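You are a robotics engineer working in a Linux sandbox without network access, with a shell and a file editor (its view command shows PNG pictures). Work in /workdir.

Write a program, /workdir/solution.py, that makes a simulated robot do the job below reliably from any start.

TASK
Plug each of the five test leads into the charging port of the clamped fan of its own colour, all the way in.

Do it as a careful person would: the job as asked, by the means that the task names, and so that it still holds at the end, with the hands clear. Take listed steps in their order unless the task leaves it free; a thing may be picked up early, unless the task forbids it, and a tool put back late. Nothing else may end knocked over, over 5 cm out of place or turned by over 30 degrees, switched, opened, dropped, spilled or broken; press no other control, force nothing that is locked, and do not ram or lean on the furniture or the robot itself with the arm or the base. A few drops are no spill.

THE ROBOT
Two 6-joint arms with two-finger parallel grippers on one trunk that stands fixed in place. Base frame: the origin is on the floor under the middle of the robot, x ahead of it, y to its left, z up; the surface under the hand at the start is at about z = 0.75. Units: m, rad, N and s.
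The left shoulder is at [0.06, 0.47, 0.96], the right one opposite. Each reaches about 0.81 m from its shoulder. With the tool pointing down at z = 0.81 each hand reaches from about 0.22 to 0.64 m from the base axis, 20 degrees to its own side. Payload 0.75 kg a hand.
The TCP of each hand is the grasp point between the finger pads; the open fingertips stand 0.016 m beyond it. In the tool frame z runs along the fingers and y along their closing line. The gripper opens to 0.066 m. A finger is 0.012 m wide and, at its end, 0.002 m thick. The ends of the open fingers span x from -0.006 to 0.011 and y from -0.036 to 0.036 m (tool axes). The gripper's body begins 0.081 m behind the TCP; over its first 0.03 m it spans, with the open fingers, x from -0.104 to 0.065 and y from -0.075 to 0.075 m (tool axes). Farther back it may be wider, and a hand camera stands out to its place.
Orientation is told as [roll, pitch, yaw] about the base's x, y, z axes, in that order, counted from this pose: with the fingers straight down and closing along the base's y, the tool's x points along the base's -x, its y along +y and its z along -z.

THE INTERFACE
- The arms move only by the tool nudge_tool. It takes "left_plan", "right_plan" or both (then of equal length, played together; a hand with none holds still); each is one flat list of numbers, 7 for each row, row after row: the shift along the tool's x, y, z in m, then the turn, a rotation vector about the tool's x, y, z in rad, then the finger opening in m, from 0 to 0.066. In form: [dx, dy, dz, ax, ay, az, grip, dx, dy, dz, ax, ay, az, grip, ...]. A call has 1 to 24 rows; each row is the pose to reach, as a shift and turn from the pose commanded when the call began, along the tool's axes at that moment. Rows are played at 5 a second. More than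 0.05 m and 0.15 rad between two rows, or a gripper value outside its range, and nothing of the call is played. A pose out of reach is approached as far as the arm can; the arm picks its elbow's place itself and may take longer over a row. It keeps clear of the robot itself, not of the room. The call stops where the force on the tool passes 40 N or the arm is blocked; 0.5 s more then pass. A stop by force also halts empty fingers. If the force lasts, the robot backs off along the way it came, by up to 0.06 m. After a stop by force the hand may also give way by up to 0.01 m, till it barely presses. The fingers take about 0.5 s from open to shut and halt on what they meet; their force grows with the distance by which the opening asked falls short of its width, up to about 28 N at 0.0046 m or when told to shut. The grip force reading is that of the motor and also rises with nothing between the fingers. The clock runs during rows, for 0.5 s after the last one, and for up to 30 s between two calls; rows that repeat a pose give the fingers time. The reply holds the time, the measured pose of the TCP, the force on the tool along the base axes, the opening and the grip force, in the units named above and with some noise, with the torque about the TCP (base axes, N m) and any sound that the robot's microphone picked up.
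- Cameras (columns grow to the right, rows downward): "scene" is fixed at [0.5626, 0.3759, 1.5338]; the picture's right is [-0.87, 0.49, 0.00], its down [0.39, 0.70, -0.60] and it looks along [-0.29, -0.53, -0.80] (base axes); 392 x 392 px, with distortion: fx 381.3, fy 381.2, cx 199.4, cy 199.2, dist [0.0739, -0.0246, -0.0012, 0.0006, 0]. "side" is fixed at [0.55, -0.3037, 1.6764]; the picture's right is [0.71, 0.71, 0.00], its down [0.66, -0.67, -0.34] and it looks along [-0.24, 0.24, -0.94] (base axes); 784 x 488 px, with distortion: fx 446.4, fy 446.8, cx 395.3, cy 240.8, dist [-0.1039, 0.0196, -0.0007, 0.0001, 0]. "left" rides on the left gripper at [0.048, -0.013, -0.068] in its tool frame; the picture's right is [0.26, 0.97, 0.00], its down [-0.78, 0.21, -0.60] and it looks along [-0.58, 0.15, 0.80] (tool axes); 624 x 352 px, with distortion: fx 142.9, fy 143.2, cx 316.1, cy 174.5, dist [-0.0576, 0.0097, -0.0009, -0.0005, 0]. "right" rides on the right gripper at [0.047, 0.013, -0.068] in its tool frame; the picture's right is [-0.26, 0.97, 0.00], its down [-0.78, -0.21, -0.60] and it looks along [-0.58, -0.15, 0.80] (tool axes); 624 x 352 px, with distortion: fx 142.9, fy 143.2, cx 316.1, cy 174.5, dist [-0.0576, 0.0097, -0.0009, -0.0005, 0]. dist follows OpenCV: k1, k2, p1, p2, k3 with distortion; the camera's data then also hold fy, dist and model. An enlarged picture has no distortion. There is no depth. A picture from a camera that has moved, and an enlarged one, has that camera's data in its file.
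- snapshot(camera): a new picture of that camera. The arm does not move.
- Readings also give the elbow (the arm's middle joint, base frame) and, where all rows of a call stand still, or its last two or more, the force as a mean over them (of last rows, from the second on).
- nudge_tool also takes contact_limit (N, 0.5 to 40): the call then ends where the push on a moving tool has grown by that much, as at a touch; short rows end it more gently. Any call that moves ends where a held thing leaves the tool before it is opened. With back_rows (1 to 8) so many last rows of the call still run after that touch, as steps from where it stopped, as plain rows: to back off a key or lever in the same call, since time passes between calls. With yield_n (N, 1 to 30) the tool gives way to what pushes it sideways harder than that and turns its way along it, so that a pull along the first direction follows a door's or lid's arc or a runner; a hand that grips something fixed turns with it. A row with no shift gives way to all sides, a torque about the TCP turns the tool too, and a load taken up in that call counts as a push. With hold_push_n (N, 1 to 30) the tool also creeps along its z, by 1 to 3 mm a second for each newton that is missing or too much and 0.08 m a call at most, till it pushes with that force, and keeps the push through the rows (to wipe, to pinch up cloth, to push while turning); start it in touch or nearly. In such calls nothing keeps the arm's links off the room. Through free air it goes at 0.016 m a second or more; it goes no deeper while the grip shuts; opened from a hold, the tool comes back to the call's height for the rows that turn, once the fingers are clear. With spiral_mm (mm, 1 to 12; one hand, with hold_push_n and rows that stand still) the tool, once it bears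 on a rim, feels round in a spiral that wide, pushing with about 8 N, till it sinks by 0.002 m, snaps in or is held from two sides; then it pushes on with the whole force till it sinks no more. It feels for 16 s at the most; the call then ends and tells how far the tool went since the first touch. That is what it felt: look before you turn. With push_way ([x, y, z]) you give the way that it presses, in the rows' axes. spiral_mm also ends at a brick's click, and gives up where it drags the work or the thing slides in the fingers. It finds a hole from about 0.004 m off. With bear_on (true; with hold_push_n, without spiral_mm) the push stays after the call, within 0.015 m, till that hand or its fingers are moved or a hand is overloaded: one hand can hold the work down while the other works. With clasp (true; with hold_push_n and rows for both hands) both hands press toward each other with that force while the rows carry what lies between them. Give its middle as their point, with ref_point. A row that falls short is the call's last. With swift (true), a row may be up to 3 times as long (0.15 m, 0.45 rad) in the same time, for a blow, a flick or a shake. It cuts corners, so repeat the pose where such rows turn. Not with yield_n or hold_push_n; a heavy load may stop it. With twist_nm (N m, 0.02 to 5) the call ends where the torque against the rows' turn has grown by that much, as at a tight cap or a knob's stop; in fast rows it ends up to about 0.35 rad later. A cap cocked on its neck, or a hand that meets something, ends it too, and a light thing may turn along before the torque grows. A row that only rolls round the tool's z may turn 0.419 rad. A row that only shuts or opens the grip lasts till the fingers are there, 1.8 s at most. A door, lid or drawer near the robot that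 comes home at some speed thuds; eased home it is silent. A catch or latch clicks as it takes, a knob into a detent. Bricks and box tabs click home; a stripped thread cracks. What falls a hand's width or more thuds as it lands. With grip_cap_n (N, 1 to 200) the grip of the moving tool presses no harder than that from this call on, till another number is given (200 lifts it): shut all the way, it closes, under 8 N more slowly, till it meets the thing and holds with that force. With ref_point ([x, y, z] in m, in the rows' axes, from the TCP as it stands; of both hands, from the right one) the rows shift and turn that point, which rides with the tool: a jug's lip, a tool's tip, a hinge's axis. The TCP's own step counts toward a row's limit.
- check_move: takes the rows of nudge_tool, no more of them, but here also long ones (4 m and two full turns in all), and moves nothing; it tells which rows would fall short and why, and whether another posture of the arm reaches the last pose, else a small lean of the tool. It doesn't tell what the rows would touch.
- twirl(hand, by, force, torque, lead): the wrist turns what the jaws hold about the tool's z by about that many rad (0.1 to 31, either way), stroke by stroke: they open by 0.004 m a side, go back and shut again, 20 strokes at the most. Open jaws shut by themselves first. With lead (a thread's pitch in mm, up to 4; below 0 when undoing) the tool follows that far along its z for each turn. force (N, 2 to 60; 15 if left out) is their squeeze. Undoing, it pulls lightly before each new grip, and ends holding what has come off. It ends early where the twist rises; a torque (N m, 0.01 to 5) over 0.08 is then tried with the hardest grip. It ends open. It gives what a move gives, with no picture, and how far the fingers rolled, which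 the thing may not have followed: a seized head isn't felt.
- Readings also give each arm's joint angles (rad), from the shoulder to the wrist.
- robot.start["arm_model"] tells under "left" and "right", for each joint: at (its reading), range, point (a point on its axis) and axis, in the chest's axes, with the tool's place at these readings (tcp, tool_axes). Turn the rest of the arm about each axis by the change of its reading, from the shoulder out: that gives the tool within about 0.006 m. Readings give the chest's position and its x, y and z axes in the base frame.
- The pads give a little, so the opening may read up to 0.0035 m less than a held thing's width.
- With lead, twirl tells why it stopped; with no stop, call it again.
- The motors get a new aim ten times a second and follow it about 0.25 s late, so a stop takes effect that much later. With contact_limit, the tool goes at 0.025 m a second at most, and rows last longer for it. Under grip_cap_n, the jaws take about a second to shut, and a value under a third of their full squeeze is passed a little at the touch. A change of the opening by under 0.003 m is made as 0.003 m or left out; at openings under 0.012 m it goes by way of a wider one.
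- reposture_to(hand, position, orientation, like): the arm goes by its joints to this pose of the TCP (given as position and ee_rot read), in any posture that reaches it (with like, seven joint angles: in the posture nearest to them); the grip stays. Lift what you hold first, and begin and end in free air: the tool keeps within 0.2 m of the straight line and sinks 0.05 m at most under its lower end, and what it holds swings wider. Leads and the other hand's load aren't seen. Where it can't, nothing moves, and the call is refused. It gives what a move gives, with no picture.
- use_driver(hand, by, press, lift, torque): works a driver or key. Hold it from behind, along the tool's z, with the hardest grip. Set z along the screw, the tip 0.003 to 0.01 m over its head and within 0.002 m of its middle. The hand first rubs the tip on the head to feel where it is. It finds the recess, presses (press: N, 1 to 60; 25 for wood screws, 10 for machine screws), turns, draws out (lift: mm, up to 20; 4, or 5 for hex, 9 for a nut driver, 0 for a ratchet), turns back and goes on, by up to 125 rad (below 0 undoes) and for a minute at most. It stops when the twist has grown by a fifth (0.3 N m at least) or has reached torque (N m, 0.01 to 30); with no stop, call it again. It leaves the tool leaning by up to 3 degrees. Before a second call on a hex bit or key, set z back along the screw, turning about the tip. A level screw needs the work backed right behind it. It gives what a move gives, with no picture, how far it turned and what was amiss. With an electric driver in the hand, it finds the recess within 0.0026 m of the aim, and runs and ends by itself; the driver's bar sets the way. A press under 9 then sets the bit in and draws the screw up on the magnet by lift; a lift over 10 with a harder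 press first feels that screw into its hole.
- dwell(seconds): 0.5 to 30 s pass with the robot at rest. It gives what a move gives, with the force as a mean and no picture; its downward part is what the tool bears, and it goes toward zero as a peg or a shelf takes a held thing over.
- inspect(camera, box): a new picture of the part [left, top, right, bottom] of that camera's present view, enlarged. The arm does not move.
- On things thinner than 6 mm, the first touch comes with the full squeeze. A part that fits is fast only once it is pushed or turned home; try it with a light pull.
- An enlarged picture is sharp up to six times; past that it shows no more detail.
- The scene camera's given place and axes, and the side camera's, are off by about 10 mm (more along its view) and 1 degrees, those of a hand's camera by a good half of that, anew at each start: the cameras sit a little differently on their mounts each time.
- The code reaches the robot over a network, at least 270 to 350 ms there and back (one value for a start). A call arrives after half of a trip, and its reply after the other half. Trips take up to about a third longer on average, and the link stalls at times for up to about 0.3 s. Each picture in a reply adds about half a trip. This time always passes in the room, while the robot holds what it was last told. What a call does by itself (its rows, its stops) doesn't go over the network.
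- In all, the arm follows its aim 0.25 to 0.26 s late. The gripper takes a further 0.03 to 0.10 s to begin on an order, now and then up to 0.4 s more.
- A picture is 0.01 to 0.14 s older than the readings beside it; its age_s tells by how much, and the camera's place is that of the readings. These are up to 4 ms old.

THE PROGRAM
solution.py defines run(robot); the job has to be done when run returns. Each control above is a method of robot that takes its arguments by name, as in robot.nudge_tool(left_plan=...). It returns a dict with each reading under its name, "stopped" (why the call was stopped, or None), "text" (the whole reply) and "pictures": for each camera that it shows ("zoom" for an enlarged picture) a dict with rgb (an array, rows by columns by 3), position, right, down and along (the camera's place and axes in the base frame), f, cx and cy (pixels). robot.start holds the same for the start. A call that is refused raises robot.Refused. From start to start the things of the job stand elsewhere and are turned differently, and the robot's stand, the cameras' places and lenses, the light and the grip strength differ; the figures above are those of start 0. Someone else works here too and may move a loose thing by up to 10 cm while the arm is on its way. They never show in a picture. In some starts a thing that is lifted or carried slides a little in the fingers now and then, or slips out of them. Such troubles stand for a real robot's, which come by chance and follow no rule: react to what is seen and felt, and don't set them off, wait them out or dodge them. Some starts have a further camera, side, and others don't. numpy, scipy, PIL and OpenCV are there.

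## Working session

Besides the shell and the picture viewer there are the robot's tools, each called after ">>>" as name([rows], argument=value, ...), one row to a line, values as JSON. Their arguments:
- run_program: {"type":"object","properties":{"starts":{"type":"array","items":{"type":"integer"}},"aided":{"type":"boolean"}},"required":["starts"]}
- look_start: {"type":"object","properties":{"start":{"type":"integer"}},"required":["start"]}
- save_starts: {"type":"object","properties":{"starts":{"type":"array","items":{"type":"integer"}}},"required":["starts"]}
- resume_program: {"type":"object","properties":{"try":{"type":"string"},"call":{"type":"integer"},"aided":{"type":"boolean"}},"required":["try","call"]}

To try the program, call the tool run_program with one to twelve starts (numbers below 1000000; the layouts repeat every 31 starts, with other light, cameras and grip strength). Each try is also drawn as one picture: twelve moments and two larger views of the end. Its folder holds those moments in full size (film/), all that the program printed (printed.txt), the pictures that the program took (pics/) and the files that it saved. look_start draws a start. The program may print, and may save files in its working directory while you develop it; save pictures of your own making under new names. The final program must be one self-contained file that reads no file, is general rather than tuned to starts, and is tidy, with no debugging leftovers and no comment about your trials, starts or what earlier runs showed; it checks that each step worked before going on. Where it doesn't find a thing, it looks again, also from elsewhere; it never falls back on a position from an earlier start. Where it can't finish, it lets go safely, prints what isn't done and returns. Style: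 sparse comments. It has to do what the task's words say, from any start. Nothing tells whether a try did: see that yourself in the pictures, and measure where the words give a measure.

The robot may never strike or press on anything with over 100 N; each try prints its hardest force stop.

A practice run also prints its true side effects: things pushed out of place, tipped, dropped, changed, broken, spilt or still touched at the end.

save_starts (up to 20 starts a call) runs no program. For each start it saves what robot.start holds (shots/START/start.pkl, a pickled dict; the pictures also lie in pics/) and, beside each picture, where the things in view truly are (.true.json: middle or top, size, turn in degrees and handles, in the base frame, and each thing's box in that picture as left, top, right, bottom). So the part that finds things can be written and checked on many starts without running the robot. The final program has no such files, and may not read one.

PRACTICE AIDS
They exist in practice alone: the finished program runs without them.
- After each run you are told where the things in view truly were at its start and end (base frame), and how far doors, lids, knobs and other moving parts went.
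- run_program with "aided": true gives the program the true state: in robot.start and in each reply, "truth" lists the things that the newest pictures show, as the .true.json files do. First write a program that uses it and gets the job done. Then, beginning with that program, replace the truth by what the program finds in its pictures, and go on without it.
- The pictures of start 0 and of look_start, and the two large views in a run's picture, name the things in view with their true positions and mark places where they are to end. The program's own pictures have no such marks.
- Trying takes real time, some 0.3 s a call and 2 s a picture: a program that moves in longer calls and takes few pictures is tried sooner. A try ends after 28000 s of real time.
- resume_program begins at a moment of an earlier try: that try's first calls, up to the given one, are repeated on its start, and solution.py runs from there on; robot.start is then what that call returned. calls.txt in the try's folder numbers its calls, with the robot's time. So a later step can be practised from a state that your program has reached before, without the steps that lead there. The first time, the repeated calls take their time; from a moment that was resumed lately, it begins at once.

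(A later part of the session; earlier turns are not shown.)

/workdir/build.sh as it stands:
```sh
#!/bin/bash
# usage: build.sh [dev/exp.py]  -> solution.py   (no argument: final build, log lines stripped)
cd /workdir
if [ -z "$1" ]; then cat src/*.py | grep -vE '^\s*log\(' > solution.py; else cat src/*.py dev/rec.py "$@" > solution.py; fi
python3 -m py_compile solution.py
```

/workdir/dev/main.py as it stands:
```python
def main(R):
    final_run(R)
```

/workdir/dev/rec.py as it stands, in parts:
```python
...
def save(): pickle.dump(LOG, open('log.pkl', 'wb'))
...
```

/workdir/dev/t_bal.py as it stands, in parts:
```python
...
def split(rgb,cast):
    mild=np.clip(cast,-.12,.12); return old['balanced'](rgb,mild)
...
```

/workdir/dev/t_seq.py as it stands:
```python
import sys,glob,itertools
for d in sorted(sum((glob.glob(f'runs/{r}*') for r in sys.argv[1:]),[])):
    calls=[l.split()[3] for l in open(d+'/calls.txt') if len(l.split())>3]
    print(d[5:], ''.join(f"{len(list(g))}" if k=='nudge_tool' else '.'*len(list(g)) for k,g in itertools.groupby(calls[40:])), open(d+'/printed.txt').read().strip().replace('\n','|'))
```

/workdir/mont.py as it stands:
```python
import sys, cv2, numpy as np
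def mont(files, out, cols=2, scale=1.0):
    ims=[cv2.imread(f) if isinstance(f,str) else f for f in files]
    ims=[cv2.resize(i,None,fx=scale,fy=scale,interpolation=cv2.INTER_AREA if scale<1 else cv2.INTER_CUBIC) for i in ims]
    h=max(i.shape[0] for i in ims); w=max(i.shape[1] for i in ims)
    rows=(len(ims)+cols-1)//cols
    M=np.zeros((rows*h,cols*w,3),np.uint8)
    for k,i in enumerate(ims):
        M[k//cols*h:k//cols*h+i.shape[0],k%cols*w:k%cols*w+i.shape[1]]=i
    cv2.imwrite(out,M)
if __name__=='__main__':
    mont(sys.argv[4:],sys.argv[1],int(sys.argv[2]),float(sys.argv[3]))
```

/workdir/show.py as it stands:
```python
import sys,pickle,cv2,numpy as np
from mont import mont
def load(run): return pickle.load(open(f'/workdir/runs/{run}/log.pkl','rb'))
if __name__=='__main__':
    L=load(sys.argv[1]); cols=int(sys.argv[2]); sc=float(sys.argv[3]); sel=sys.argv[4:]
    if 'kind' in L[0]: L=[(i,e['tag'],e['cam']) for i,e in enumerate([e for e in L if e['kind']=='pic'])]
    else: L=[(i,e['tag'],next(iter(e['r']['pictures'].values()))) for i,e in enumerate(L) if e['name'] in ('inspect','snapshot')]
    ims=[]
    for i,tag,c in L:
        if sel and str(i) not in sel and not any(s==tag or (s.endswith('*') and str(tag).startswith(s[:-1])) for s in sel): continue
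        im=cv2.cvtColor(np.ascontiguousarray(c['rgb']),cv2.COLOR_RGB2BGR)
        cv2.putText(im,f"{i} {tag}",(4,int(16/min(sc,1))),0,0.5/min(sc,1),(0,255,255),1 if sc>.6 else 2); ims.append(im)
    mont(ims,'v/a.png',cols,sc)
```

View /workdir/v/s431.png

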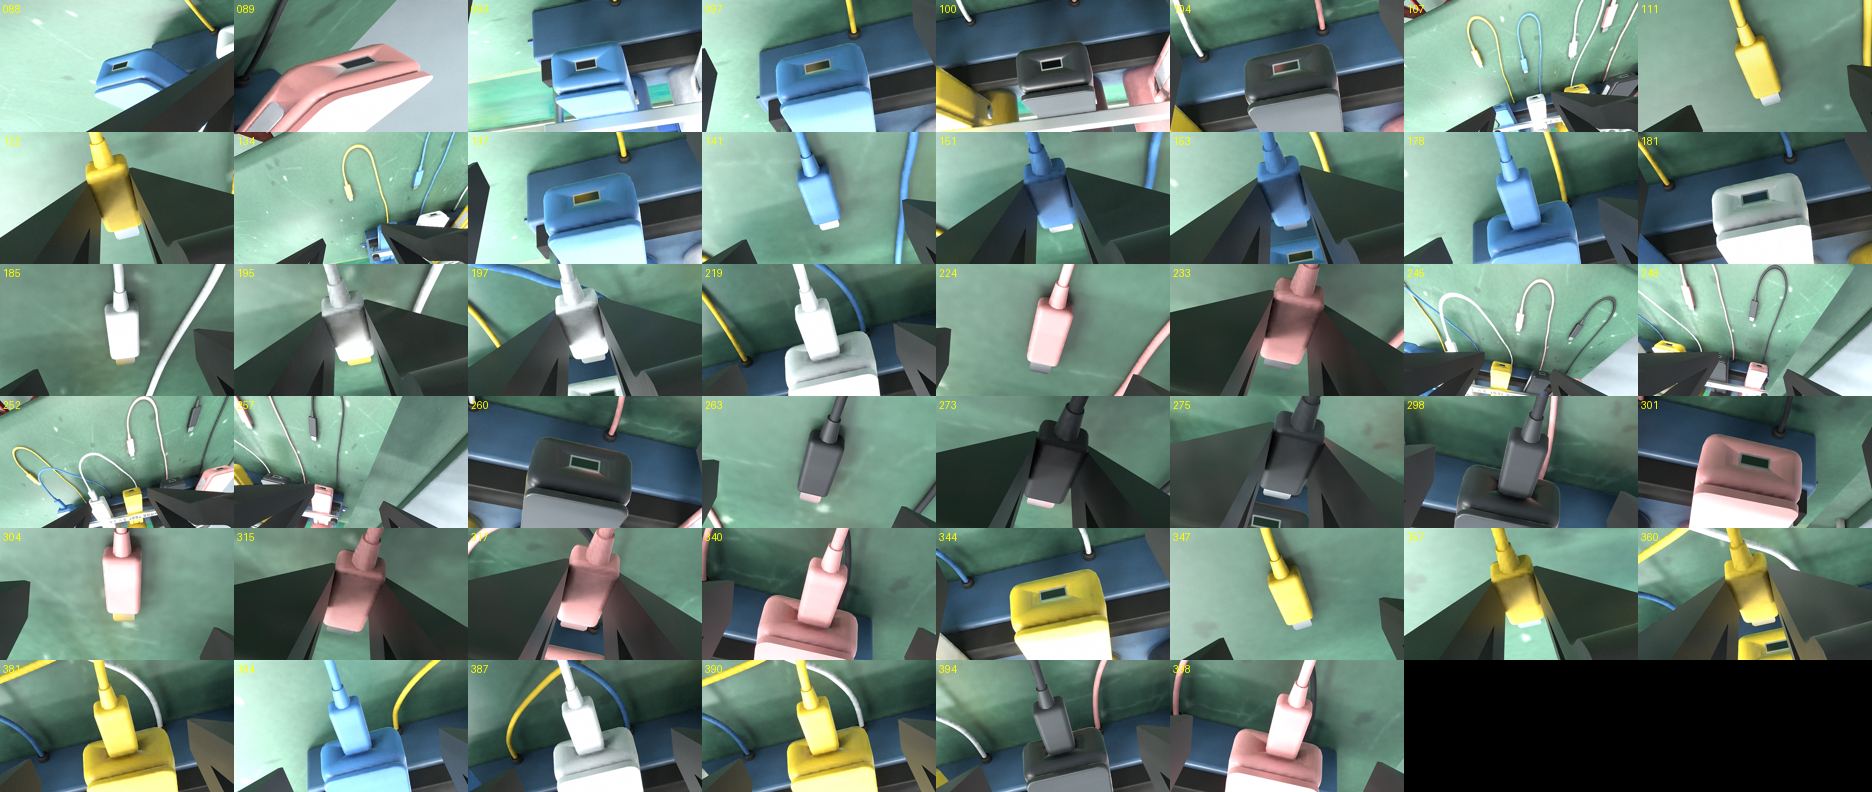

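>>> run_program(starts=[405,407,409,410,412,417,418,421,423,426,427,432], aided=false)

```text
start 405: the program ran to its end; ended at 1275 s after 876 calls; force stops 2, the hardest at 47 N; side effects: none; picture: runs/053_start405/film.png
truly, at the start (base frame, m): black test lead middle [0.348, 0.163, 0.753]; black plug middle [0.333, 0.122, 0.754], turned -92.0 degrees; pink test lead middle [0.364, 0.099, 0.753]; pink plug middle [0.391, 0.093, 0.754], turned -91.0 degrees; white test lead middle [0.347, 0.015, 0.753]; white plug middle [0.327, -0.016, 0.754], turned -90.0 degrees; blue test lead middle [0.351, -0.059, 0.753]; blue plug middle [0.346, -0.089, 0.754], turned -95.0 degrees; yellow test lead middle [0.348, -0.14, 0.753]; yellow plug middle [0.334, -0.172, 0.754], turned -96.0 degrees
truly, at the end (base frame, m): black test lead middle [0.37, 0.137, 0.788]; black plug middle [0.39, 0.081, 0.816], turned -92.0 degrees; pink test lead middle [0.378, 0.151, 0.778]; pink plug middle [0.391, 0.16, 0.817], turned -90.0 degrees; white test lead middle [0.371, -0.023, 0.79]; white plug middle [0.391, -0.08, 0.817], turned -90.0 degrees; blue test lead middle [0.371, -0.106, 0.791]; blue plug middle [0.391, -0.16, 0.817], turned -90.0 degrees; yellow test lead middle [0.39, -0.06, 0.776]; yellow plug middle [0.391, 0.0, 0.817], turned -90.0 degrees
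black lead: the plug did not go in
black lead: the plug sits badly in the fingers
All five leads are plugged in.

start 407: the program ran to its end; ended at 479 s after 324 calls; force stops 0; side effects: none; picture: runs/053_start407/film.png
truly, at the start (base frame, m): black test lead middle [0.401, 0.178, 0.753]; black plug middle [0.397, 0.153, 0.754], turned -87.0 degrees; pink test lead middle [0.409, 0.112, 0.753]; pink plug middle [0.419, 0.093, 0.754], turned -94.0 degrees; white test lead middle [0.411, 0.025, 0.753]; white plug middle [0.43, 0.0, 0.754], turned -95.0 degrees; blue test lead middle [0.415, -0.078, 0.753]; blue plug middle [0.444, -0.113, 0.754], turned -95.0 degrees; yellow test lead middle [0.412, -0.147, 0.753]; yellow plug middle [0.434, -0.167, 0.754], turned -84.0 degrees
truly, at the end (base frame, m): black test lead middle [0.421, 0.134, 0.789]; black plug middle [0.441, 0.08, 0.817], turned -90.0 degrees; pink test lead middle [0.43, 0.153, 0.781]; pink plug middle [0.441, 0.16, 0.817], turned -90.0 degrees; white test lead middle [0.419, -0.026, 0.785]; white plug middle [0.441, -0.08, 0.817], turned -90.0 degrees; blue test lead middle [0.419, -0.105, 0.784]; blue plug middle [0.441, -0.16, 0.817], turned -90.0 degrees; yellow test lead middle [0.442, -0.058, 0.771]; yellow plug middle [0.441, 0.0, 0.817], turned -90.0 degrees
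All five leads are plugged in.

start 409: the program ran to its end; ended at 535 s after 332 calls; force stops 0; side effects: none; picture: runs/053_start409/film.png
truly, at the start (base frame, m): black test lead middle [0.356, 0.219, 0.753]; black plug middle [0.366, 0.188, 0.754], turned -91.0 degrees; pink test lead middle [0.351, 0.161, 0.753]; pink plug middle [0.342, 0.137, 0.754], turned -97.0 degrees; white test lead middle [0.348, 0.082, 0.753]; white plug middle [0.325, 0.061, 0.754], turned -94.0 degrees; blue test lead middle [0.368, -0.033, 0.753]; blue plug middle [0.4, -0.062, 0.754], turned -85.0 degrees; yellow test lead middle [0.347, -0.107, 0.753]; yellow plug middle [0.331, -0.142, 0.754], turned -83.0 degrees
truly, at the end (base frame, m): black test lead middle [0.37, 0.183, 0.788]; black plug middle [0.391, 0.13, 0.817], turned -90.0 degrees; pink test lead middle [0.38, 0.2, 0.784]; pink plug middle [0.391, 0.21, 0.817], turned -90.0 degrees; white test lead middle [0.372, 0.028, 0.791]; white plug middle [0.391, -0.03, 0.817], turned -90.0 degrees; blue test lead middle [0.369, -0.055, 0.787]; blue plug middle [0.391, -0.11, 0.817], turned -90.0 degrees; yellow test lead middle [0.39, -0.01, 0.776]; yellow plug middle [0.391, 0.05, 0.817], turned -90.0 degrees
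All five leads are plugged in.

start 410: the program ran to its end; ended at 453 s after 301 calls; force stops 0; side effects: none; picture: runs/053_start410/film.png
truly, at the start (base frame, m): black test lead middle [0.297, 0.117, 0.753]; black plug middle [0.276, 0.078, 0.754], turned -93.0 degrees; pink test lead middle [0.31, 0.045, 0.753]; pink plug middle [0.329, 0.021, 0.754], turned -89.0 degrees; white test lead middle [0.313, -0.02, 0.753]; white plug middle [0.333, -0.037, 0.754], turned -89.0 degrees; blue test lead middle [0.302, -0.112, 0.753]; blue plug middle [0.302, -0.139, 0.754], turned -92.0 degrees; yellow test lead middle [0.317, -0.229, 0.753]; yellow plug middle [0.345, -0.27, 0.754], turned -86.0 degrees
truly, at the end (base frame, m): black test lead middle [0.32, 0.088, 0.789]; black plug middle [0.341, 0.03, 0.817], turned -90.0 degrees; pink test lead middle [0.328, 0.102, 0.779]; pink plug middle [0.341, 0.11, 0.817], turned -90.0 degrees; white test lead middle [0.319, -0.076, 0.785]; white plug middle [0.341, -0.13, 0.817], turned -90.0 degrees; blue test lead middle [0.321, -0.157, 0.789]; blue plug middle [0.341, -0.21, 0.817], turned -90.0 degrees; yellow test lead middle [0.341, -0.109, 0.772]; yellow plug middle [0.341, -0.05, 0.817], turned -90.0 degrees
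All five leads are plugged in.

start 412: the program ran to its end; ended at 493 s after 323 calls; force stops 0; side effects: none; picture: runs/053_start412/film.png
truly, at the start (base frame, m): black test lead middle [0.363, 0.166, 0.753]; black plug middle [0.389, 0.138, 0.754], turned -89.0 degrees; pink test lead middle [0.361, 0.097, 0.753]; pink plug middle [0.38, 0.069, 0.754], turned -94.0 degrees; white test lead middle [0.353, 0.021, 0.753]; white plug middle [0.355, -0.005, 0.754], turned -93.0 degrees; blue test lead middle [0.368, -0.045, 0.753]; blue plug middle [0.391, -0.062, 0.754], turned -91.0 degrees; yellow test lead middle [0.367, -0.122, 0.753]; yellow plug middle [0.391, -0.142, 0.754], turned -96.0 degrees
truly, at the end (base frame, m): black test lead middle [0.369, 0.135, 0.785]; black plug middle [0.391, 0.08, 0.817], turned -90.0 degrees; pink test lead middle [0.38, 0.153, 0.779]; pink plug middle [0.391, 0.16, 0.817], turned -90.0 degrees; white test lead middle [0.37, -0.028, 0.787]; white plug middle [0.391, -0.08, 0.817], turned -90.0 degrees; blue test lead middle [0.369, -0.105, 0.785]; blue plug middle [0.391, -0.16, 0.817], turned -90.0 degrees; yellow test lead middle [0.394, -0.058, 0.771]; yellow plug middle [0.391, 0.0, 0.816], turned -90.0 degrees
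All five leads are plugged in.

start 417: the program ran to its end; ended at 476 s after 315 calls; force stops 0; side effects: none; picture: runs/053_start417/film.png
truly, at the start (base frame, m): black test lead middle [0.301, 0.111, 0.753]; black plug middle [0.294, 0.07, 0.754], turned -91.0 degrees; pink test lead middle [0.298, 0.046, 0.753]; pink plug middle [0.286, 0.019, 0.754], turned -86.0 degrees; white test lead middle [0.307, -0.052, 0.753]; white plug middle [0.32, -0.091, 0.754], turned -92.0 degrees; blue test lead middle [0.305, -0.109, 0.753]; blue plug middle [0.311, -0.131, 0.754], turned -90.0 degrees; yellow test lead middle [0.3, -0.22, 0.753]; yellow plug middle [0.286, -0.268, 0.754], turned -88.0 degrees
truly, at the end (base frame, m): black test lead middle [0.321, 0.084, 0.789]; black plug middle [0.341, 0.03, 0.817], turned -90.0 degrees; pink test lead middle [0.33, 0.099, 0.784]; pink plug middle [0.341, 0.11, 0.817], turned -90.0 degrees; white test lead middle [0.321, -0.077, 0.789]; white plug middle [0.341, -0.13, 0.817], turned -90.0 degrees; blue test lead middle [0.321, -0.158, 0.79]; blue plug middle [0.341, -0.21, 0.817], turned -90.0 degrees; yellow test lead middle [0.34, -0.11, 0.778]; yellow plug middle [0.341, -0.05, 0.817], turned -90.0 degrees
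All five leads are plugged in.

start 418: the program ran to its end; ended at 506 s after 325 calls; force stops 0; side effects: none; picture: runs/053_start418/film.png
truly, at the start (base frame, m): black test lead middle [0.398, 0.125, 0.753]; black plug middle [0.385, 0.093, 0.754], turned -92.0 degrees; pink test lead middle [0.402, 0.064, 0.753]; pink plug middle [0.393, 0.044, 0.754], turned -96.0 degrees; white test lead middle [0.405, -0.026, 0.753]; white plug middle [0.411, -0.05, 0.754], turned -92.0 degrees; blue test lead middle [0.401, -0.095, 0.753]; blue plug middle [0.388, -0.114, 0.754], turned -95.0 degrees; yellow test lead middle [0.397, -0.194, 0.753]; yellow plug middle [0.381, -0.226, 0.754], turned -92.0 degrees
truly, at the end (base frame, m): black test lead middle [0.421, 0.085, 0.791]; black plug middle [0.441, 0.03, 0.817], turned -90.0 degrees; pink test lead middle [0.429, 0.1, 0.784]; pink plug middle [0.441, 0.11, 0.817], turned -90.0 degrees; white test lead middle [0.421, -0.078, 0.789]; white plug middle [0.441, -0.13, 0.817], turned -90.0 degrees; blue test lead middle [0.421, -0.155, 0.791]; blue plug middle [0.441, -0.21, 0.817], turned -90.0 degrees; yellow test lead middle [0.44, -0.11, 0.777]; yellow plug middle [0.441, -0.05, 0.817], turned -90.0 degrees
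All five leads are plugged in.

start 421: the program ran to its end; ended at 477 s after 319 calls; force stops 0; side effects: none; picture: runs/053_start421/film.png
truly, at the start (base frame, m): black test lead middle [0.299, 0.186, 0.753]; black plug middle [0.286, 0.17, 0.754], turned -83.0 degrees; pink test lead middle [0.315, 0.109, 0.753]; pink plug middle [0.337, 0.092, 0.754], turned -88.0 degrees; white test lead middle [0.302, 0.007, 0.753]; white plug middle [0.301, -0.025, 0.754], turned -85.0 degrees; blue test lead middle [0.297, -0.056, 0.753]; blue plug middle [0.276, -0.081, 0.754], turned -91.0 degrees; yellow test lead middle [0.31, -0.141, 0.753]; yellow plug middle [0.329, -0.168, 0.754], turned -97.0 degrees
truly, at the end (base frame, m): black test lead middle [0.321, 0.135, 0.79]; black plug middle [0.341, 0.08, 0.817], turned -90.0 degrees; pink test lead middle [0.33, 0.154, 0.779]; pink plug middle [0.341, 0.16, 0.817], turned -90.0 degrees; white test lead middle [0.32, -0.027, 0.787]; white plug middle [0.341, -0.08, 0.817], turned -90.0 degrees; blue test lead middle [0.321, -0.103, 0.79]; blue plug middle [0.341, -0.16, 0.817], turned -90.0 degrees; yellow test lead middle [0.341, -0.059, 0.772]; yellow plug middle [0.341, 0.0, 0.817], turned -90.0 degrees
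All five leads are plugged in.

start 423: the program ran to its end; ended at 487 s after 327 calls; force stops 0; side effects: none; picture: runs/053_start423/film.png
truly, at the start (base frame, m): black test lead middle [0.312, 0.183, 0.753]; black plug middle [0.332, 0.16, 0.754], turned -92.0 degrees; pink test lead middle [0.304, 0.103, 0.753]; pink plug middle [0.307, 0.079, 0.754], turned -92.0 degrees; white test lead middle [0.31, 0.017, 0.753]; white plug middle [0.328, -0.011, 0.754], turned -95.0 degrees; blue test lead middle [0.304, -0.077, 0.753]; blue plug middle [0.31, -0.112, 0.754], turned -87.0 degrees; yellow test lead middle [0.301, -0.133, 0.753]; yellow plug middle [0.296, -0.146, 0.754], turned -85.0 degrees
truly, at the end (base frame, m): black test lead middle [0.319, 0.134, 0.788]; black plug middle [0.341, 0.08, 0.817], turned -90.0 degrees; pink test lead middle [0.329, 0.151, 0.783]; pink plug middle [0.341, 0.16, 0.817], turned -90.0 degrees; white test lead middle [0.32, -0.026, 0.786]; white plug middle [0.341, -0.08, 0.817], turned -90.0 degrees; blue test lead middle [0.321, -0.106, 0.79]; blue plug middle [0.341, -0.16, 0.817], turned -90.0 degrees; yellow test lead middle [0.339, -0.06, 0.775]; yellow plug middle [0.341, 0.0, 0.817], turned -90.0 degrees
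All five leads are plugged in.

start 426: the program ran to its end; ended at 484 s after 320 calls; force stops 0; side effects: none; picture: runs/053_start426/film.png
truly, at the start (base frame, m): black test lead middle [0.401, 0.161, 0.753]; black plug middle [0.396, 0.126, 0.754], turned -83.0 degrees; pink test lead middle [0.399, 0.098, 0.753]; pink plug middle [0.388, 0.069, 0.754], turned -92.0 degrees; white test lead middle [0.414, 0.021, 0.753]; white plug middle [0.439, -0.006, 0.754], turned -95.0 degrees; blue test lead middle [0.398, -0.048, 0.753]; blue plug middle [0.376, -0.067, 0.754], turned -92.0 degrees; yellow test lead middle [0.396, -0.159, 0.753]; yellow plug middle [0.375, -0.199, 0.754], turned -86.0 degrees
truly, at the end (base frame, m): black test lead middle [0.421, 0.134, 0.79]; black plug middle [0.441, 0.08, 0.817], turned -90.0 degrees; pink test lead middle [0.43, 0.15, 0.784]; pink plug middle [0.441, 0.16, 0.817], turned -90.0 degrees; white test lead middle [0.422, -0.014, 0.774]; white plug middle [0.441, -0.08, 0.816], turned -90.0 degrees; blue test lead middle [0.422, -0.102, 0.79]; blue plug middle [0.441, -0.16, 0.817], turned -90.0 degrees; yellow test lead middle [0.427, -0.075, 0.782]; yellow plug middle [0.441, 0.0, 0.817], turned -90.0 degrees
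All five leads are plugged in.

start 427: the program ran to its end; ended at 534 s after 340 calls; force stops 0; side effects: none; picture: runs/053_start427/film.png
truly, at the start (base frame, m): black test lead middle [0.361, 0.247, 0.753]; black plug middle [0.373, 0.23, 0.754], turned -93.0 degrees; pink test lead middle [0.346, 0.154, 0.753]; pink plug middle [0.322, 0.135, 0.754], turned -83.0 degrees; white test lead middle [0.362, 0.066, 0.753]; white plug middle [0.385, 0.037, 0.754], turned -95.0 degrees; blue test lead middle [0.362, -0.026, 0.753]; blue plug middle [0.384, -0.06, 0.754], turned -95.0 degrees; yellow test lead middle [0.355, -0.108, 0.753]; yellow plug middle [0.363, -0.145, 0.754], turned -89.0 degrees
truly, at the end (base frame, m): black test lead middle [0.369, 0.185, 0.785]; black plug middle [0.391, 0.13, 0.817], turned -90.0 degrees; pink test lead middle [0.384, 0.197, 0.783]; pink plug middle [0.391, 0.21, 0.817], turned -90.0 degrees; white test lead middle [0.369, 0.024, 0.785]; white plug middle [0.391, -0.03, 0.817], turned -90.0 degrees; blue test lead middle [0.369, -0.056, 0.786]; blue plug middle [0.391, -0.11, 0.817], turned -90.0 degrees; yellow test lead middle [0.39, -0.009, 0.773]; yellow plug middle [0.391, 0.05, 0.817], turned -90.0 degrees
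All five leads are plugged in.

start 432: the program ran to its end; ended at 614 s after 385 calls; force stops 0; side effects: none; picture: runs/053_start432/film.png
truly, at the start (base frame, m): black test lead middle [0.396, 0.067, 0.753]; black plug middle [0.375, 0.031, 0.754], turned -87.0 degrees; pink test lead middle [0.397, 0.005, 0.753]; pink plug middle [0.375, -0.021, 0.754], turned -95.0 degrees; white test lead middle [0.399, -0.098, 0.753]; white plug middle [0.388, -0.132, 0.754], turned -83.0 degrees; blue test lead middle [0.406, -0.156, 0.753]; blue plug middle [0.417, -0.174, 0.754], turned -94.0 degrees; yellow test lead middle [0.411, -0.23, 0.753]; yellow plug middle [0.428, -0.251, 0.754], turned -95.0 degrees
truly, at the end (base frame, m): black test lead middle [0.42, 0.039, 0.782]; black plug middle [0.441, -0.02, 0.816], turned -90.0 degrees; pink test lead middle [0.432, 0.051, 0.782]; pink plug middle [0.441, 0.06, 0.817], turned -90.0 degrees; white test lead middle [0.421, -0.125, 0.787]; white plug middle [0.441, -0.18, 0.817], turned -90.0 degrees; blue test lead middle [0.421, -0.209, 0.788]; blue plug middle [0.441, -0.26, 0.817], turned -91.0 degrees; yellow test lead middle [0.441, -0.159, 0.773]; yellow plug middle [0.441, -0.1, 0.817], turned -90.0 degrees
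pink lead: the plug sits badly in the fingers
pink lead: the hand was stopped while carrying
All five leads are plugged in.
```

```bash
cd /workdir && python3 dev/t_seq.py 053_ && cat > dev/t_mont.py <<'E'
import glob,sys
from PIL import Image, ImageDraw
run,a,b,c=sys.argv[1],int(sys.argv[2]),int(sys.argv[3]),int(sys.argv[4])
fs=sorted(glob.glob(f'/workdir/runs/{run}/pics/*zoom*.png'),key=lambda f:int(f.split('/')[-1].split('_')[0]))
fs=[f for f in fs if a<=int(f.split('/')[-1].split('_')[0])<=b]
w=1872//c; h=w*352//624
W=Image.new('RGB',(w*c,h*((len(fs)+c-1)//c)))
for i,f in enumerate(fs):
    im=Image.open(f).convert('RGB').resize((w,h)); ImageDraw.Draw(im).text((3,3),f.split('/')[-1].split('_')[0],fill=(255,255,0)); W.paste(im,(i%c*w,i//c*h))
W.save('/workdir/v/m.png'); print(W.size)
E
python3 dev/t_mont.py 053_start405 0 2000 9
```

```text
053_start405 3.1.1.1.2...2.2.2.2.2.2.8.9.2.2.8.1.22.2.2.8.1.19.3.13.9.2.2.13.1.15.15.18.15.13.18.20.20.18.18.19.25.2.2.13.1.25.14.25.18.18.18.17.2.2.13.1.26.2.2.11.2.16.15.15.15.17.16.17.21.3.2.8.2.20.2.2.2.3.2.1 black lead: the plug did not go in|black lead: the plug sits badly in the fingers|All five leads are plugged in.
053_start407 1.2...2.2.2.2.2.2.9.9.2.2.9.1.21.2.2.8.1.20.3.10.9.2.2.8.1.21.2.2.8.2.21.3.2.8.2.20.2.2.2.3.2.1 All five leads are plugged in.
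053_start409 2.2...2.2.2.2.2.2.9.9.2.2.8.1.22.3.2.8.1.23.3.8.9.2.2.8.1.23.2.2.9.1.20.3.2.8.2.24.2.2.2.3.2.1 All five leads are plugged in.
053_start410 2.2....2.2.2.2.2.2.2.8.1.20.2.2.8.1.20.2.9.9.3.2.2.8.1.21.2.2.9.2.19.3.2.8.2.19.2.2.2.2.3.1 All five leads are plugged in.
053_start412 .2...2.2.2.2.2.2.8.9.2.2.8.1.21.2.2.8.1.20.3.8.9.2.2.8.1.19.2.2.8.2.23.3.2.8.2.24.2.2.2.3.2.1 All five leads are plugged in.
053_start417 2.2....2.2.2.2.2.2.2.2.3.3.2.8.1.22.2.2.9.1.19.3.8.9.2.2.9.1.20.2.2.8.1.20.3.2.8.2.22.2.2.2.2.3.1 All five leads are plugged in.
053_start418 1.2...2.2.2.2.2.2.9.9.2.2.8.1.22.2.2.8.1.20.3.8.11.3.2.9.1.21.2.2.8.1.19.3.2.8.2.22.2.2.2.3.2.1 All five leads are plugged in.
053_start421 2.2...2.2.2.2.2.2.8.9.2.2.8.1.21.2.2.8.1.20.3.8.9.2.2.8.1.21.2.2.8.2.20.3.2.8.2.19.2.2.2.3.2.1 All five leads are plugged in.
053_start423 2.2...2.2.2.2.2.2.8.9.2.2.10.1.21.2.2.8.1.20.3.9.9.2.2.8.1.22.2.2.8.2.21.3.2.8.2.22.2.2.2.3.2.1 All five leads are plugged in.
053_start426 1.2...2.2.2.2.2.2.9.9.2.2.8.1.20.2.2.8.1.19.3.9.9.2.2.9.1.20.2.2.8.1.20.3.2.8.2.22.2.2.2.3.2.1 All five leads are plugged in.
053_start427 2.1...2.2.2.2.2.2.8.9.2.2.8.1.19.3.2.8.1.23.2.2.8.2.18.23.2.8.9.2.2.8.1.19.2.2.9.1.21.2.2.2.3.2.1 All five leads are plugged in.
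053_start432 1.2....2.2.2.2.2.2.2.2.3.3.8.9.2.2.9.1.20.2.2.8.1.22.2.8.9.2.2.8.1.20.2.2.8.1.11.2.2.8.2.21.3.1.14.3.1.10.1.21.1.3.2.2.2.1 pink lead: the plug sits badly in the fingers|pink lead: the hand was stopped while carrying|All five leads are plugged in.
(1872, 1287)
```

View /workdir/v/m.png

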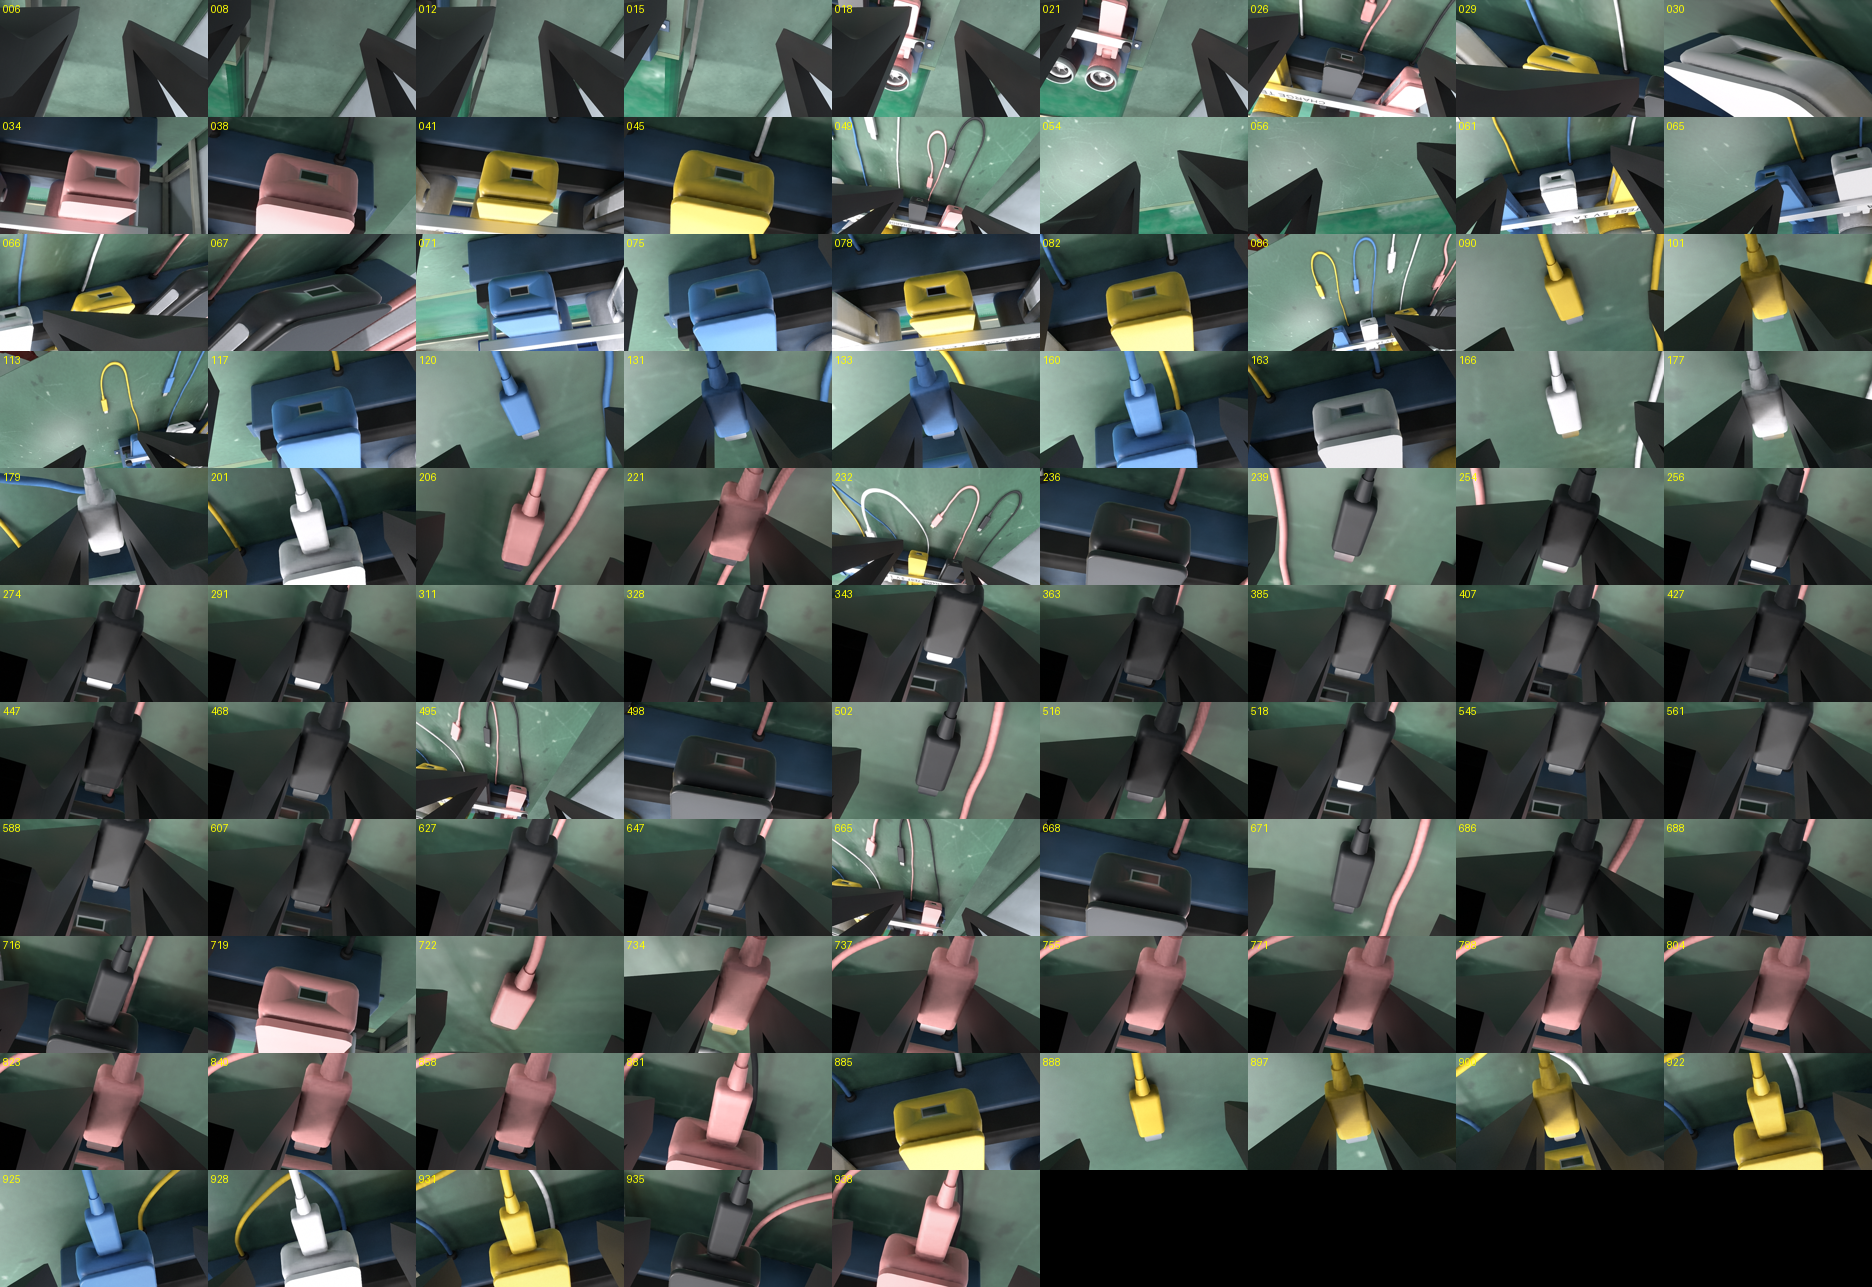

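```bash
cd /workdir && ./build.sh dev/main.py && cat dev/common.py && ls dev && python3 dev/t_mont.py 053_start405 0 22 3
```

```text
import sys,glob,pickle,time
sys.path.insert(0,'/workdir')
for _f in sorted(glob.glob('/workdir/src/*.py')): exec(compile(open(_f).read(),_f,'exec'))
from show import load
from mont import mont
np.set_printoptions(precision=4,suppress=True,linewidth=170)
def readpose(r,side): return pose(Rotation.from_euler('xyz',r[side+'_ee_rot']).as_matrix()@FINGERS_DOWN,r[side+'_position'])
def bgr(v,gamma=1.0): return cv2.cvtColor((255*(np.clip(v.rgb if hasattr(v,'rgb') else v,0,255)/255)**gamma).astype(np.uint8),cv2.COLOR_RGB2BGR)
def poly(im,uv,col=(0,0,255),closed=True): cv2.polylines(im,[np.round(np.asarray(uv)*16).astype(np.int32)],closed,col,1,16,4)
def dots(im,uv,col=(0,0,255),r=1):
    for p in np.reshape(uv,(-1,2)): cv2.circle(im,tuple(np.round(p*16).astype(int).tolist()),int(r*16),col,-1,16,4)
def label(im,t,y=18,s=0.6): cv2.putText(im,t,(4,y),0,s,(0,255,255),1,16)
_s=open('/workdir/dev/rec.py').read(); exec(_s[:_s.index('_look = Arm.look')])
def pics(run,tags=None):
    return [(i,e) for i,e in enumerate(load(run)) if e['name'] in ('inspect','snapshot') and (tags is None or e['tag'] in tags)]
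def pview(e): return View(next(iter(e['r']['pictures'].values())))
def state(run,name='state.pkl'):
    st=undump(open(f'/workdir/runs/{run}/{name}','rb').read()); P=[pview(e) for i,e in pics(run)]
    def fill(o):
        if isinstance(o,View):
            for p in P:
                if np.allclose(p.read,o.read,atol=1e-7) and np.allclose(p.c,o.c) and np.allclose(p.f,o.f): o.rgb=p.rgb; P.remove(p); break
        elif isinstance(o,(list,tuple)):
            for x in o: fill(x)
    for v in st.values(): fill(v)
    if 'S' in st: st['S'].arm=st['A']
    return st
def draw_plug(v,T,blockers=(),k=2,size=(460,540),gamma=1.0):
    im=cv2.resize(bgr(v,gamma),None,fx=k,fy=k,interpolation=cv2.INTER_CUBIC); p,n=plug_edges(v,T,4); uv=v.project(apply(T,p))
    dots(im,uv[clear_of(blockers,uv,2)]*k+(k-1)/2,(0,0,255),1)
    return cv2.getRectSubPix(im,size,tuple(map(float,v.project(apply(T,(-.016,0,0)))*k)))
def cast_of(r,s):
    v=View(r['pictures'][s]); v.width=r[s+'_width']; return colour_cast(v,inverse(readpose(r,s))@v.read)
def shots(runs,tags):
    import os
    for run in runs:
        f=f'/workdir/runs/{run}/ctx.pkl'; C=pickle.load(open(f,'rb')) if os.path.exists(f) else {}
        P0=load(run)[0]['r']['pictures']; cast={s:cast_of(load(run)[0]['r'],s) for s in ('left','right') if s in P0}
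        for i,e in pics(run,tags):
            c=C.get(i) or e.get('ctx')
            if c is None: continue
            v=pview(e); v.rgb=balanced(v.rgb,cast.get(e['kw']['camera'],np.zeros(3))); v.width=c['width']; c=dict(c,run=run,i=i,view=v,truth=e['r'].get('truth'),tag=e['tag']); yield c
_ORG={}
def origin(run):
    if run not in _ORG:
        for e in load(run):
            t=tru(e['r'].get('truth'),'white test lead')
            if t: g=max(t['corners'],key=lambda p:p[0]); _ORG[run]=np.array([g[0]-.05,g[1]-.02,.8165]); break
    return _ORG[run]
def true_plug(c,colour):
    t=tru(c['truth'],colour+' plug')
    if t: return pose(turn(np.radians(t['yaw']+90)*Z),np.array(t['centre'])-origin(c['run']))@pose(position=-PLUG_MIDDLE)
def allruns(*pre): return sorted(os.path.basename(os.path.dirname(f)) for p in pre for f in glob.glob(f'/workdir/runs/{p}*/log.pkl'))
import os
common.py
drop.py
e1.py
e2.py
e3.py
e4.py
e5.py
e6.py
e7.py
e8.py
ed.py
emb.py
lint.py
main.py
mkres.py
rec.py
replay.py
starts.pkl
t_bal.py
t_bias.py
t_black.py
t_block.py
t_cast.py
t_cast2.py
t_close.py
t_col.py
t_crop.py
t_drift.py
t_drop.py
t_fans.py
t_geo.py
t_give.py
t_give2.py
t_give3.py
t_held.py
t_home.py
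t_j.py
t_joint.py
t_joint2.py
t_joint3.py
t_joint4.py
t_joint5.py
t_joint6.py
t_k.py
t_k2.py
t_lead.py
t_light.py
t_ly.py
t_lying.py
t_map.py
t_mont.py
t_mount.py
t_ov.py
t_pale.py
t_plan.py
t_push.py
t_scan.py
t_seat.py
t_seq.py
t_sign.py
t_slide.py
t_steer.py
t_tip.py
t_x.py
(1872, 704)
```

View /workdir/v/m.png

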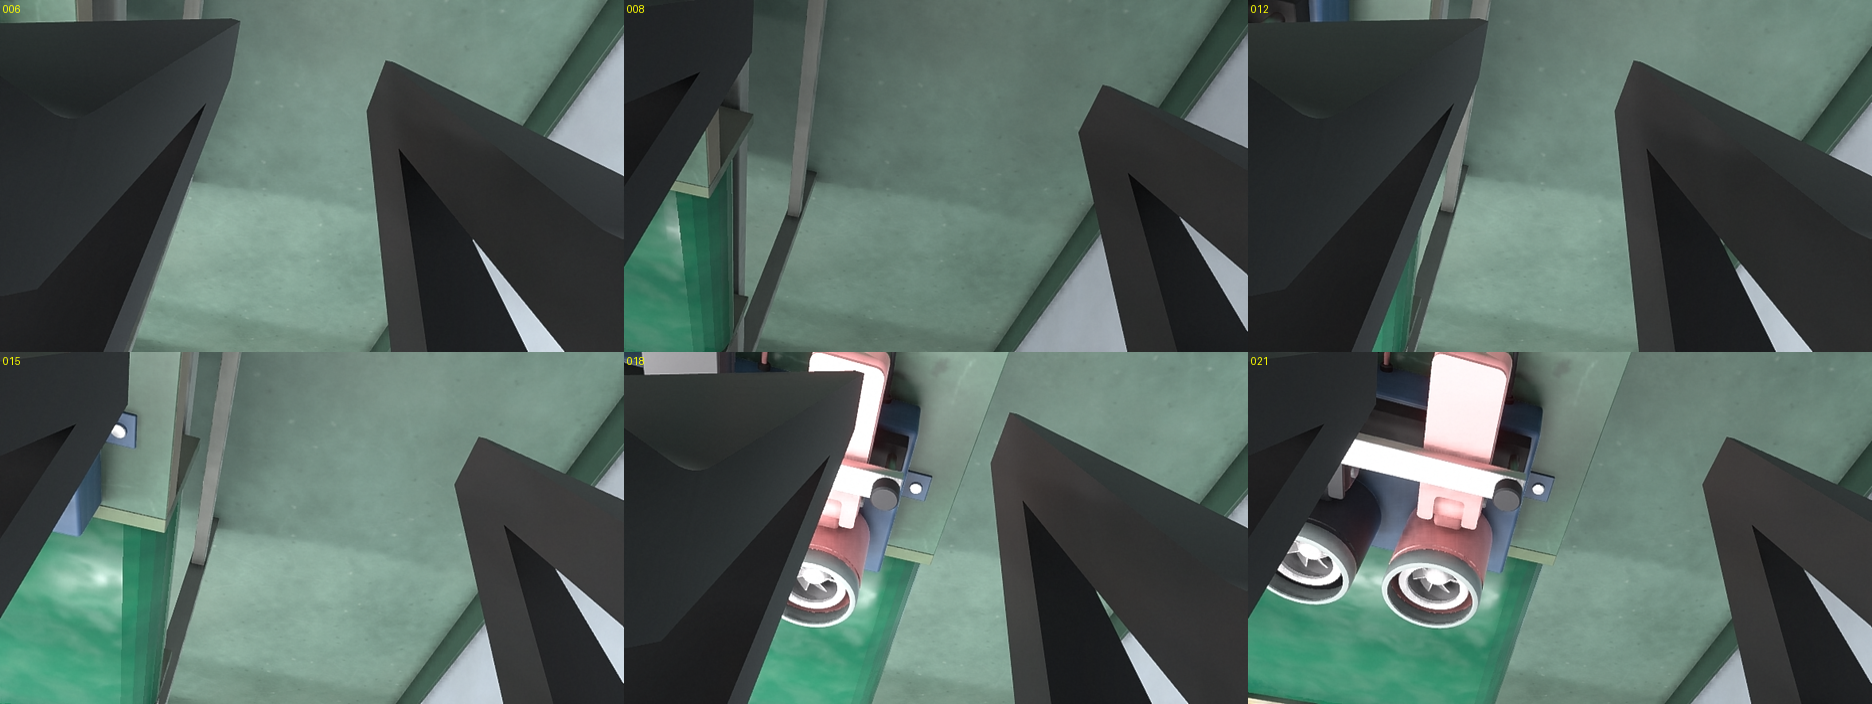

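>>> run_program(starts=[405,432], aided=true)

```text
start 405: the program ran to its end; ended at 1161 s after 787 calls; force stops 1, the hardest at 40 N; side effects: none; picture: runs/054_start405/film.png
truly, at the start (base frame, m): black test lead middle [0.348, 0.163, 0.753]; black plug middle [0.333, 0.122, 0.754], turned -92.0 degrees; pink test lead middle [0.364, 0.099, 0.753]; pink plug middle [0.391, 0.093, 0.754], turned -91.0 degrees; white test lead middle [0.347, 0.015, 0.753]; white plug middle [0.327, -0.016, 0.754], turned -90.0 degrees; blue test lead middle [0.351, -0.059, 0.753]; blue plug middle [0.346, -0.089, 0.754], turned -95.0 degrees; yellow test lead middle [0.348, -0.14, 0.753]; yellow plug middle [0.334, -0.172, 0.754], turned -96.0 degrees
truly, at the end (base frame, m): black test lead middle [0.376, 0.15, 0.802]; black plug middle [0.39, 0.082, 0.816], turned -96.0 degrees; pink test lead middle [0.385, 0.155, 0.788]; pink plug middle [0.391, 0.16, 0.817], turned -89.0 degrees; white test lead middle [0.371, -0.023, 0.791]; white plug middle [0.391, -0.08, 0.817], turned -90.0 degrees; blue test lead middle [0.371, -0.106, 0.791]; blue plug middle [0.391, -0.16, 0.817], turned -90.0 degrees; yellow test lead middle [0.39, -0.06, 0.775]; yellow plug middle [0.391, 0.0, 0.817], turned -90.0 degrees
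pink lead: the plug sits badly in the fingers
pink lead: the plug sits badly in the fingers
All five leads are plugged in.

start 432: the program ran to its end; ended at 552 s after 359 calls; force stops 0; side effects: none; picture: runs/054_start432/film.png
truly, at the start (base frame, m): black test lead middle [0.396, 0.067, 0.753]; black plug middle [0.375, 0.031, 0.754], turned -87.0 degrees; pink test lead middle [0.397, 0.005, 0.753]; pink plug middle [0.375, -0.021, 0.754], turned -95.0 degrees; white test lead middle [0.399, -0.098, 0.753]; white plug middle [0.388, -0.132, 0.754], turned -83.0 degrees; blue test lead middle [0.406, -0.156, 0.753]; blue plug middle [0.417, -0.174, 0.754], turned -94.0 degrees; yellow test lead middle [0.411, -0.23, 0.753]; yellow plug middle [0.428, -0.251, 0.754], turned -95.0 degrees
truly, at the end (base frame, m): black test lead middle [0.421, 0.036, 0.789]; black plug middle [0.441, -0.021, 0.817], turned -89.0 degrees; pink test lead middle [0.431, 0.049, 0.783]; pink plug middle [0.441, 0.06, 0.817], turned -90.0 degrees; white test lead middle [0.421, -0.125, 0.788]; white plug middle [0.441, -0.18, 0.817], turned -90.0 degrees; blue test lead middle [0.421, -0.21, 0.788]; blue plug middle [0.441, -0.26, 0.817], turned -90.0 degrees; yellow test lead middle [0.442, -0.159, 0.773]; yellow plug middle [0.441, -0.1, 0.817], turned -90.0 degrees
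pink lead: the plug sits badly in the fingers
All five leads are plugged in.
```

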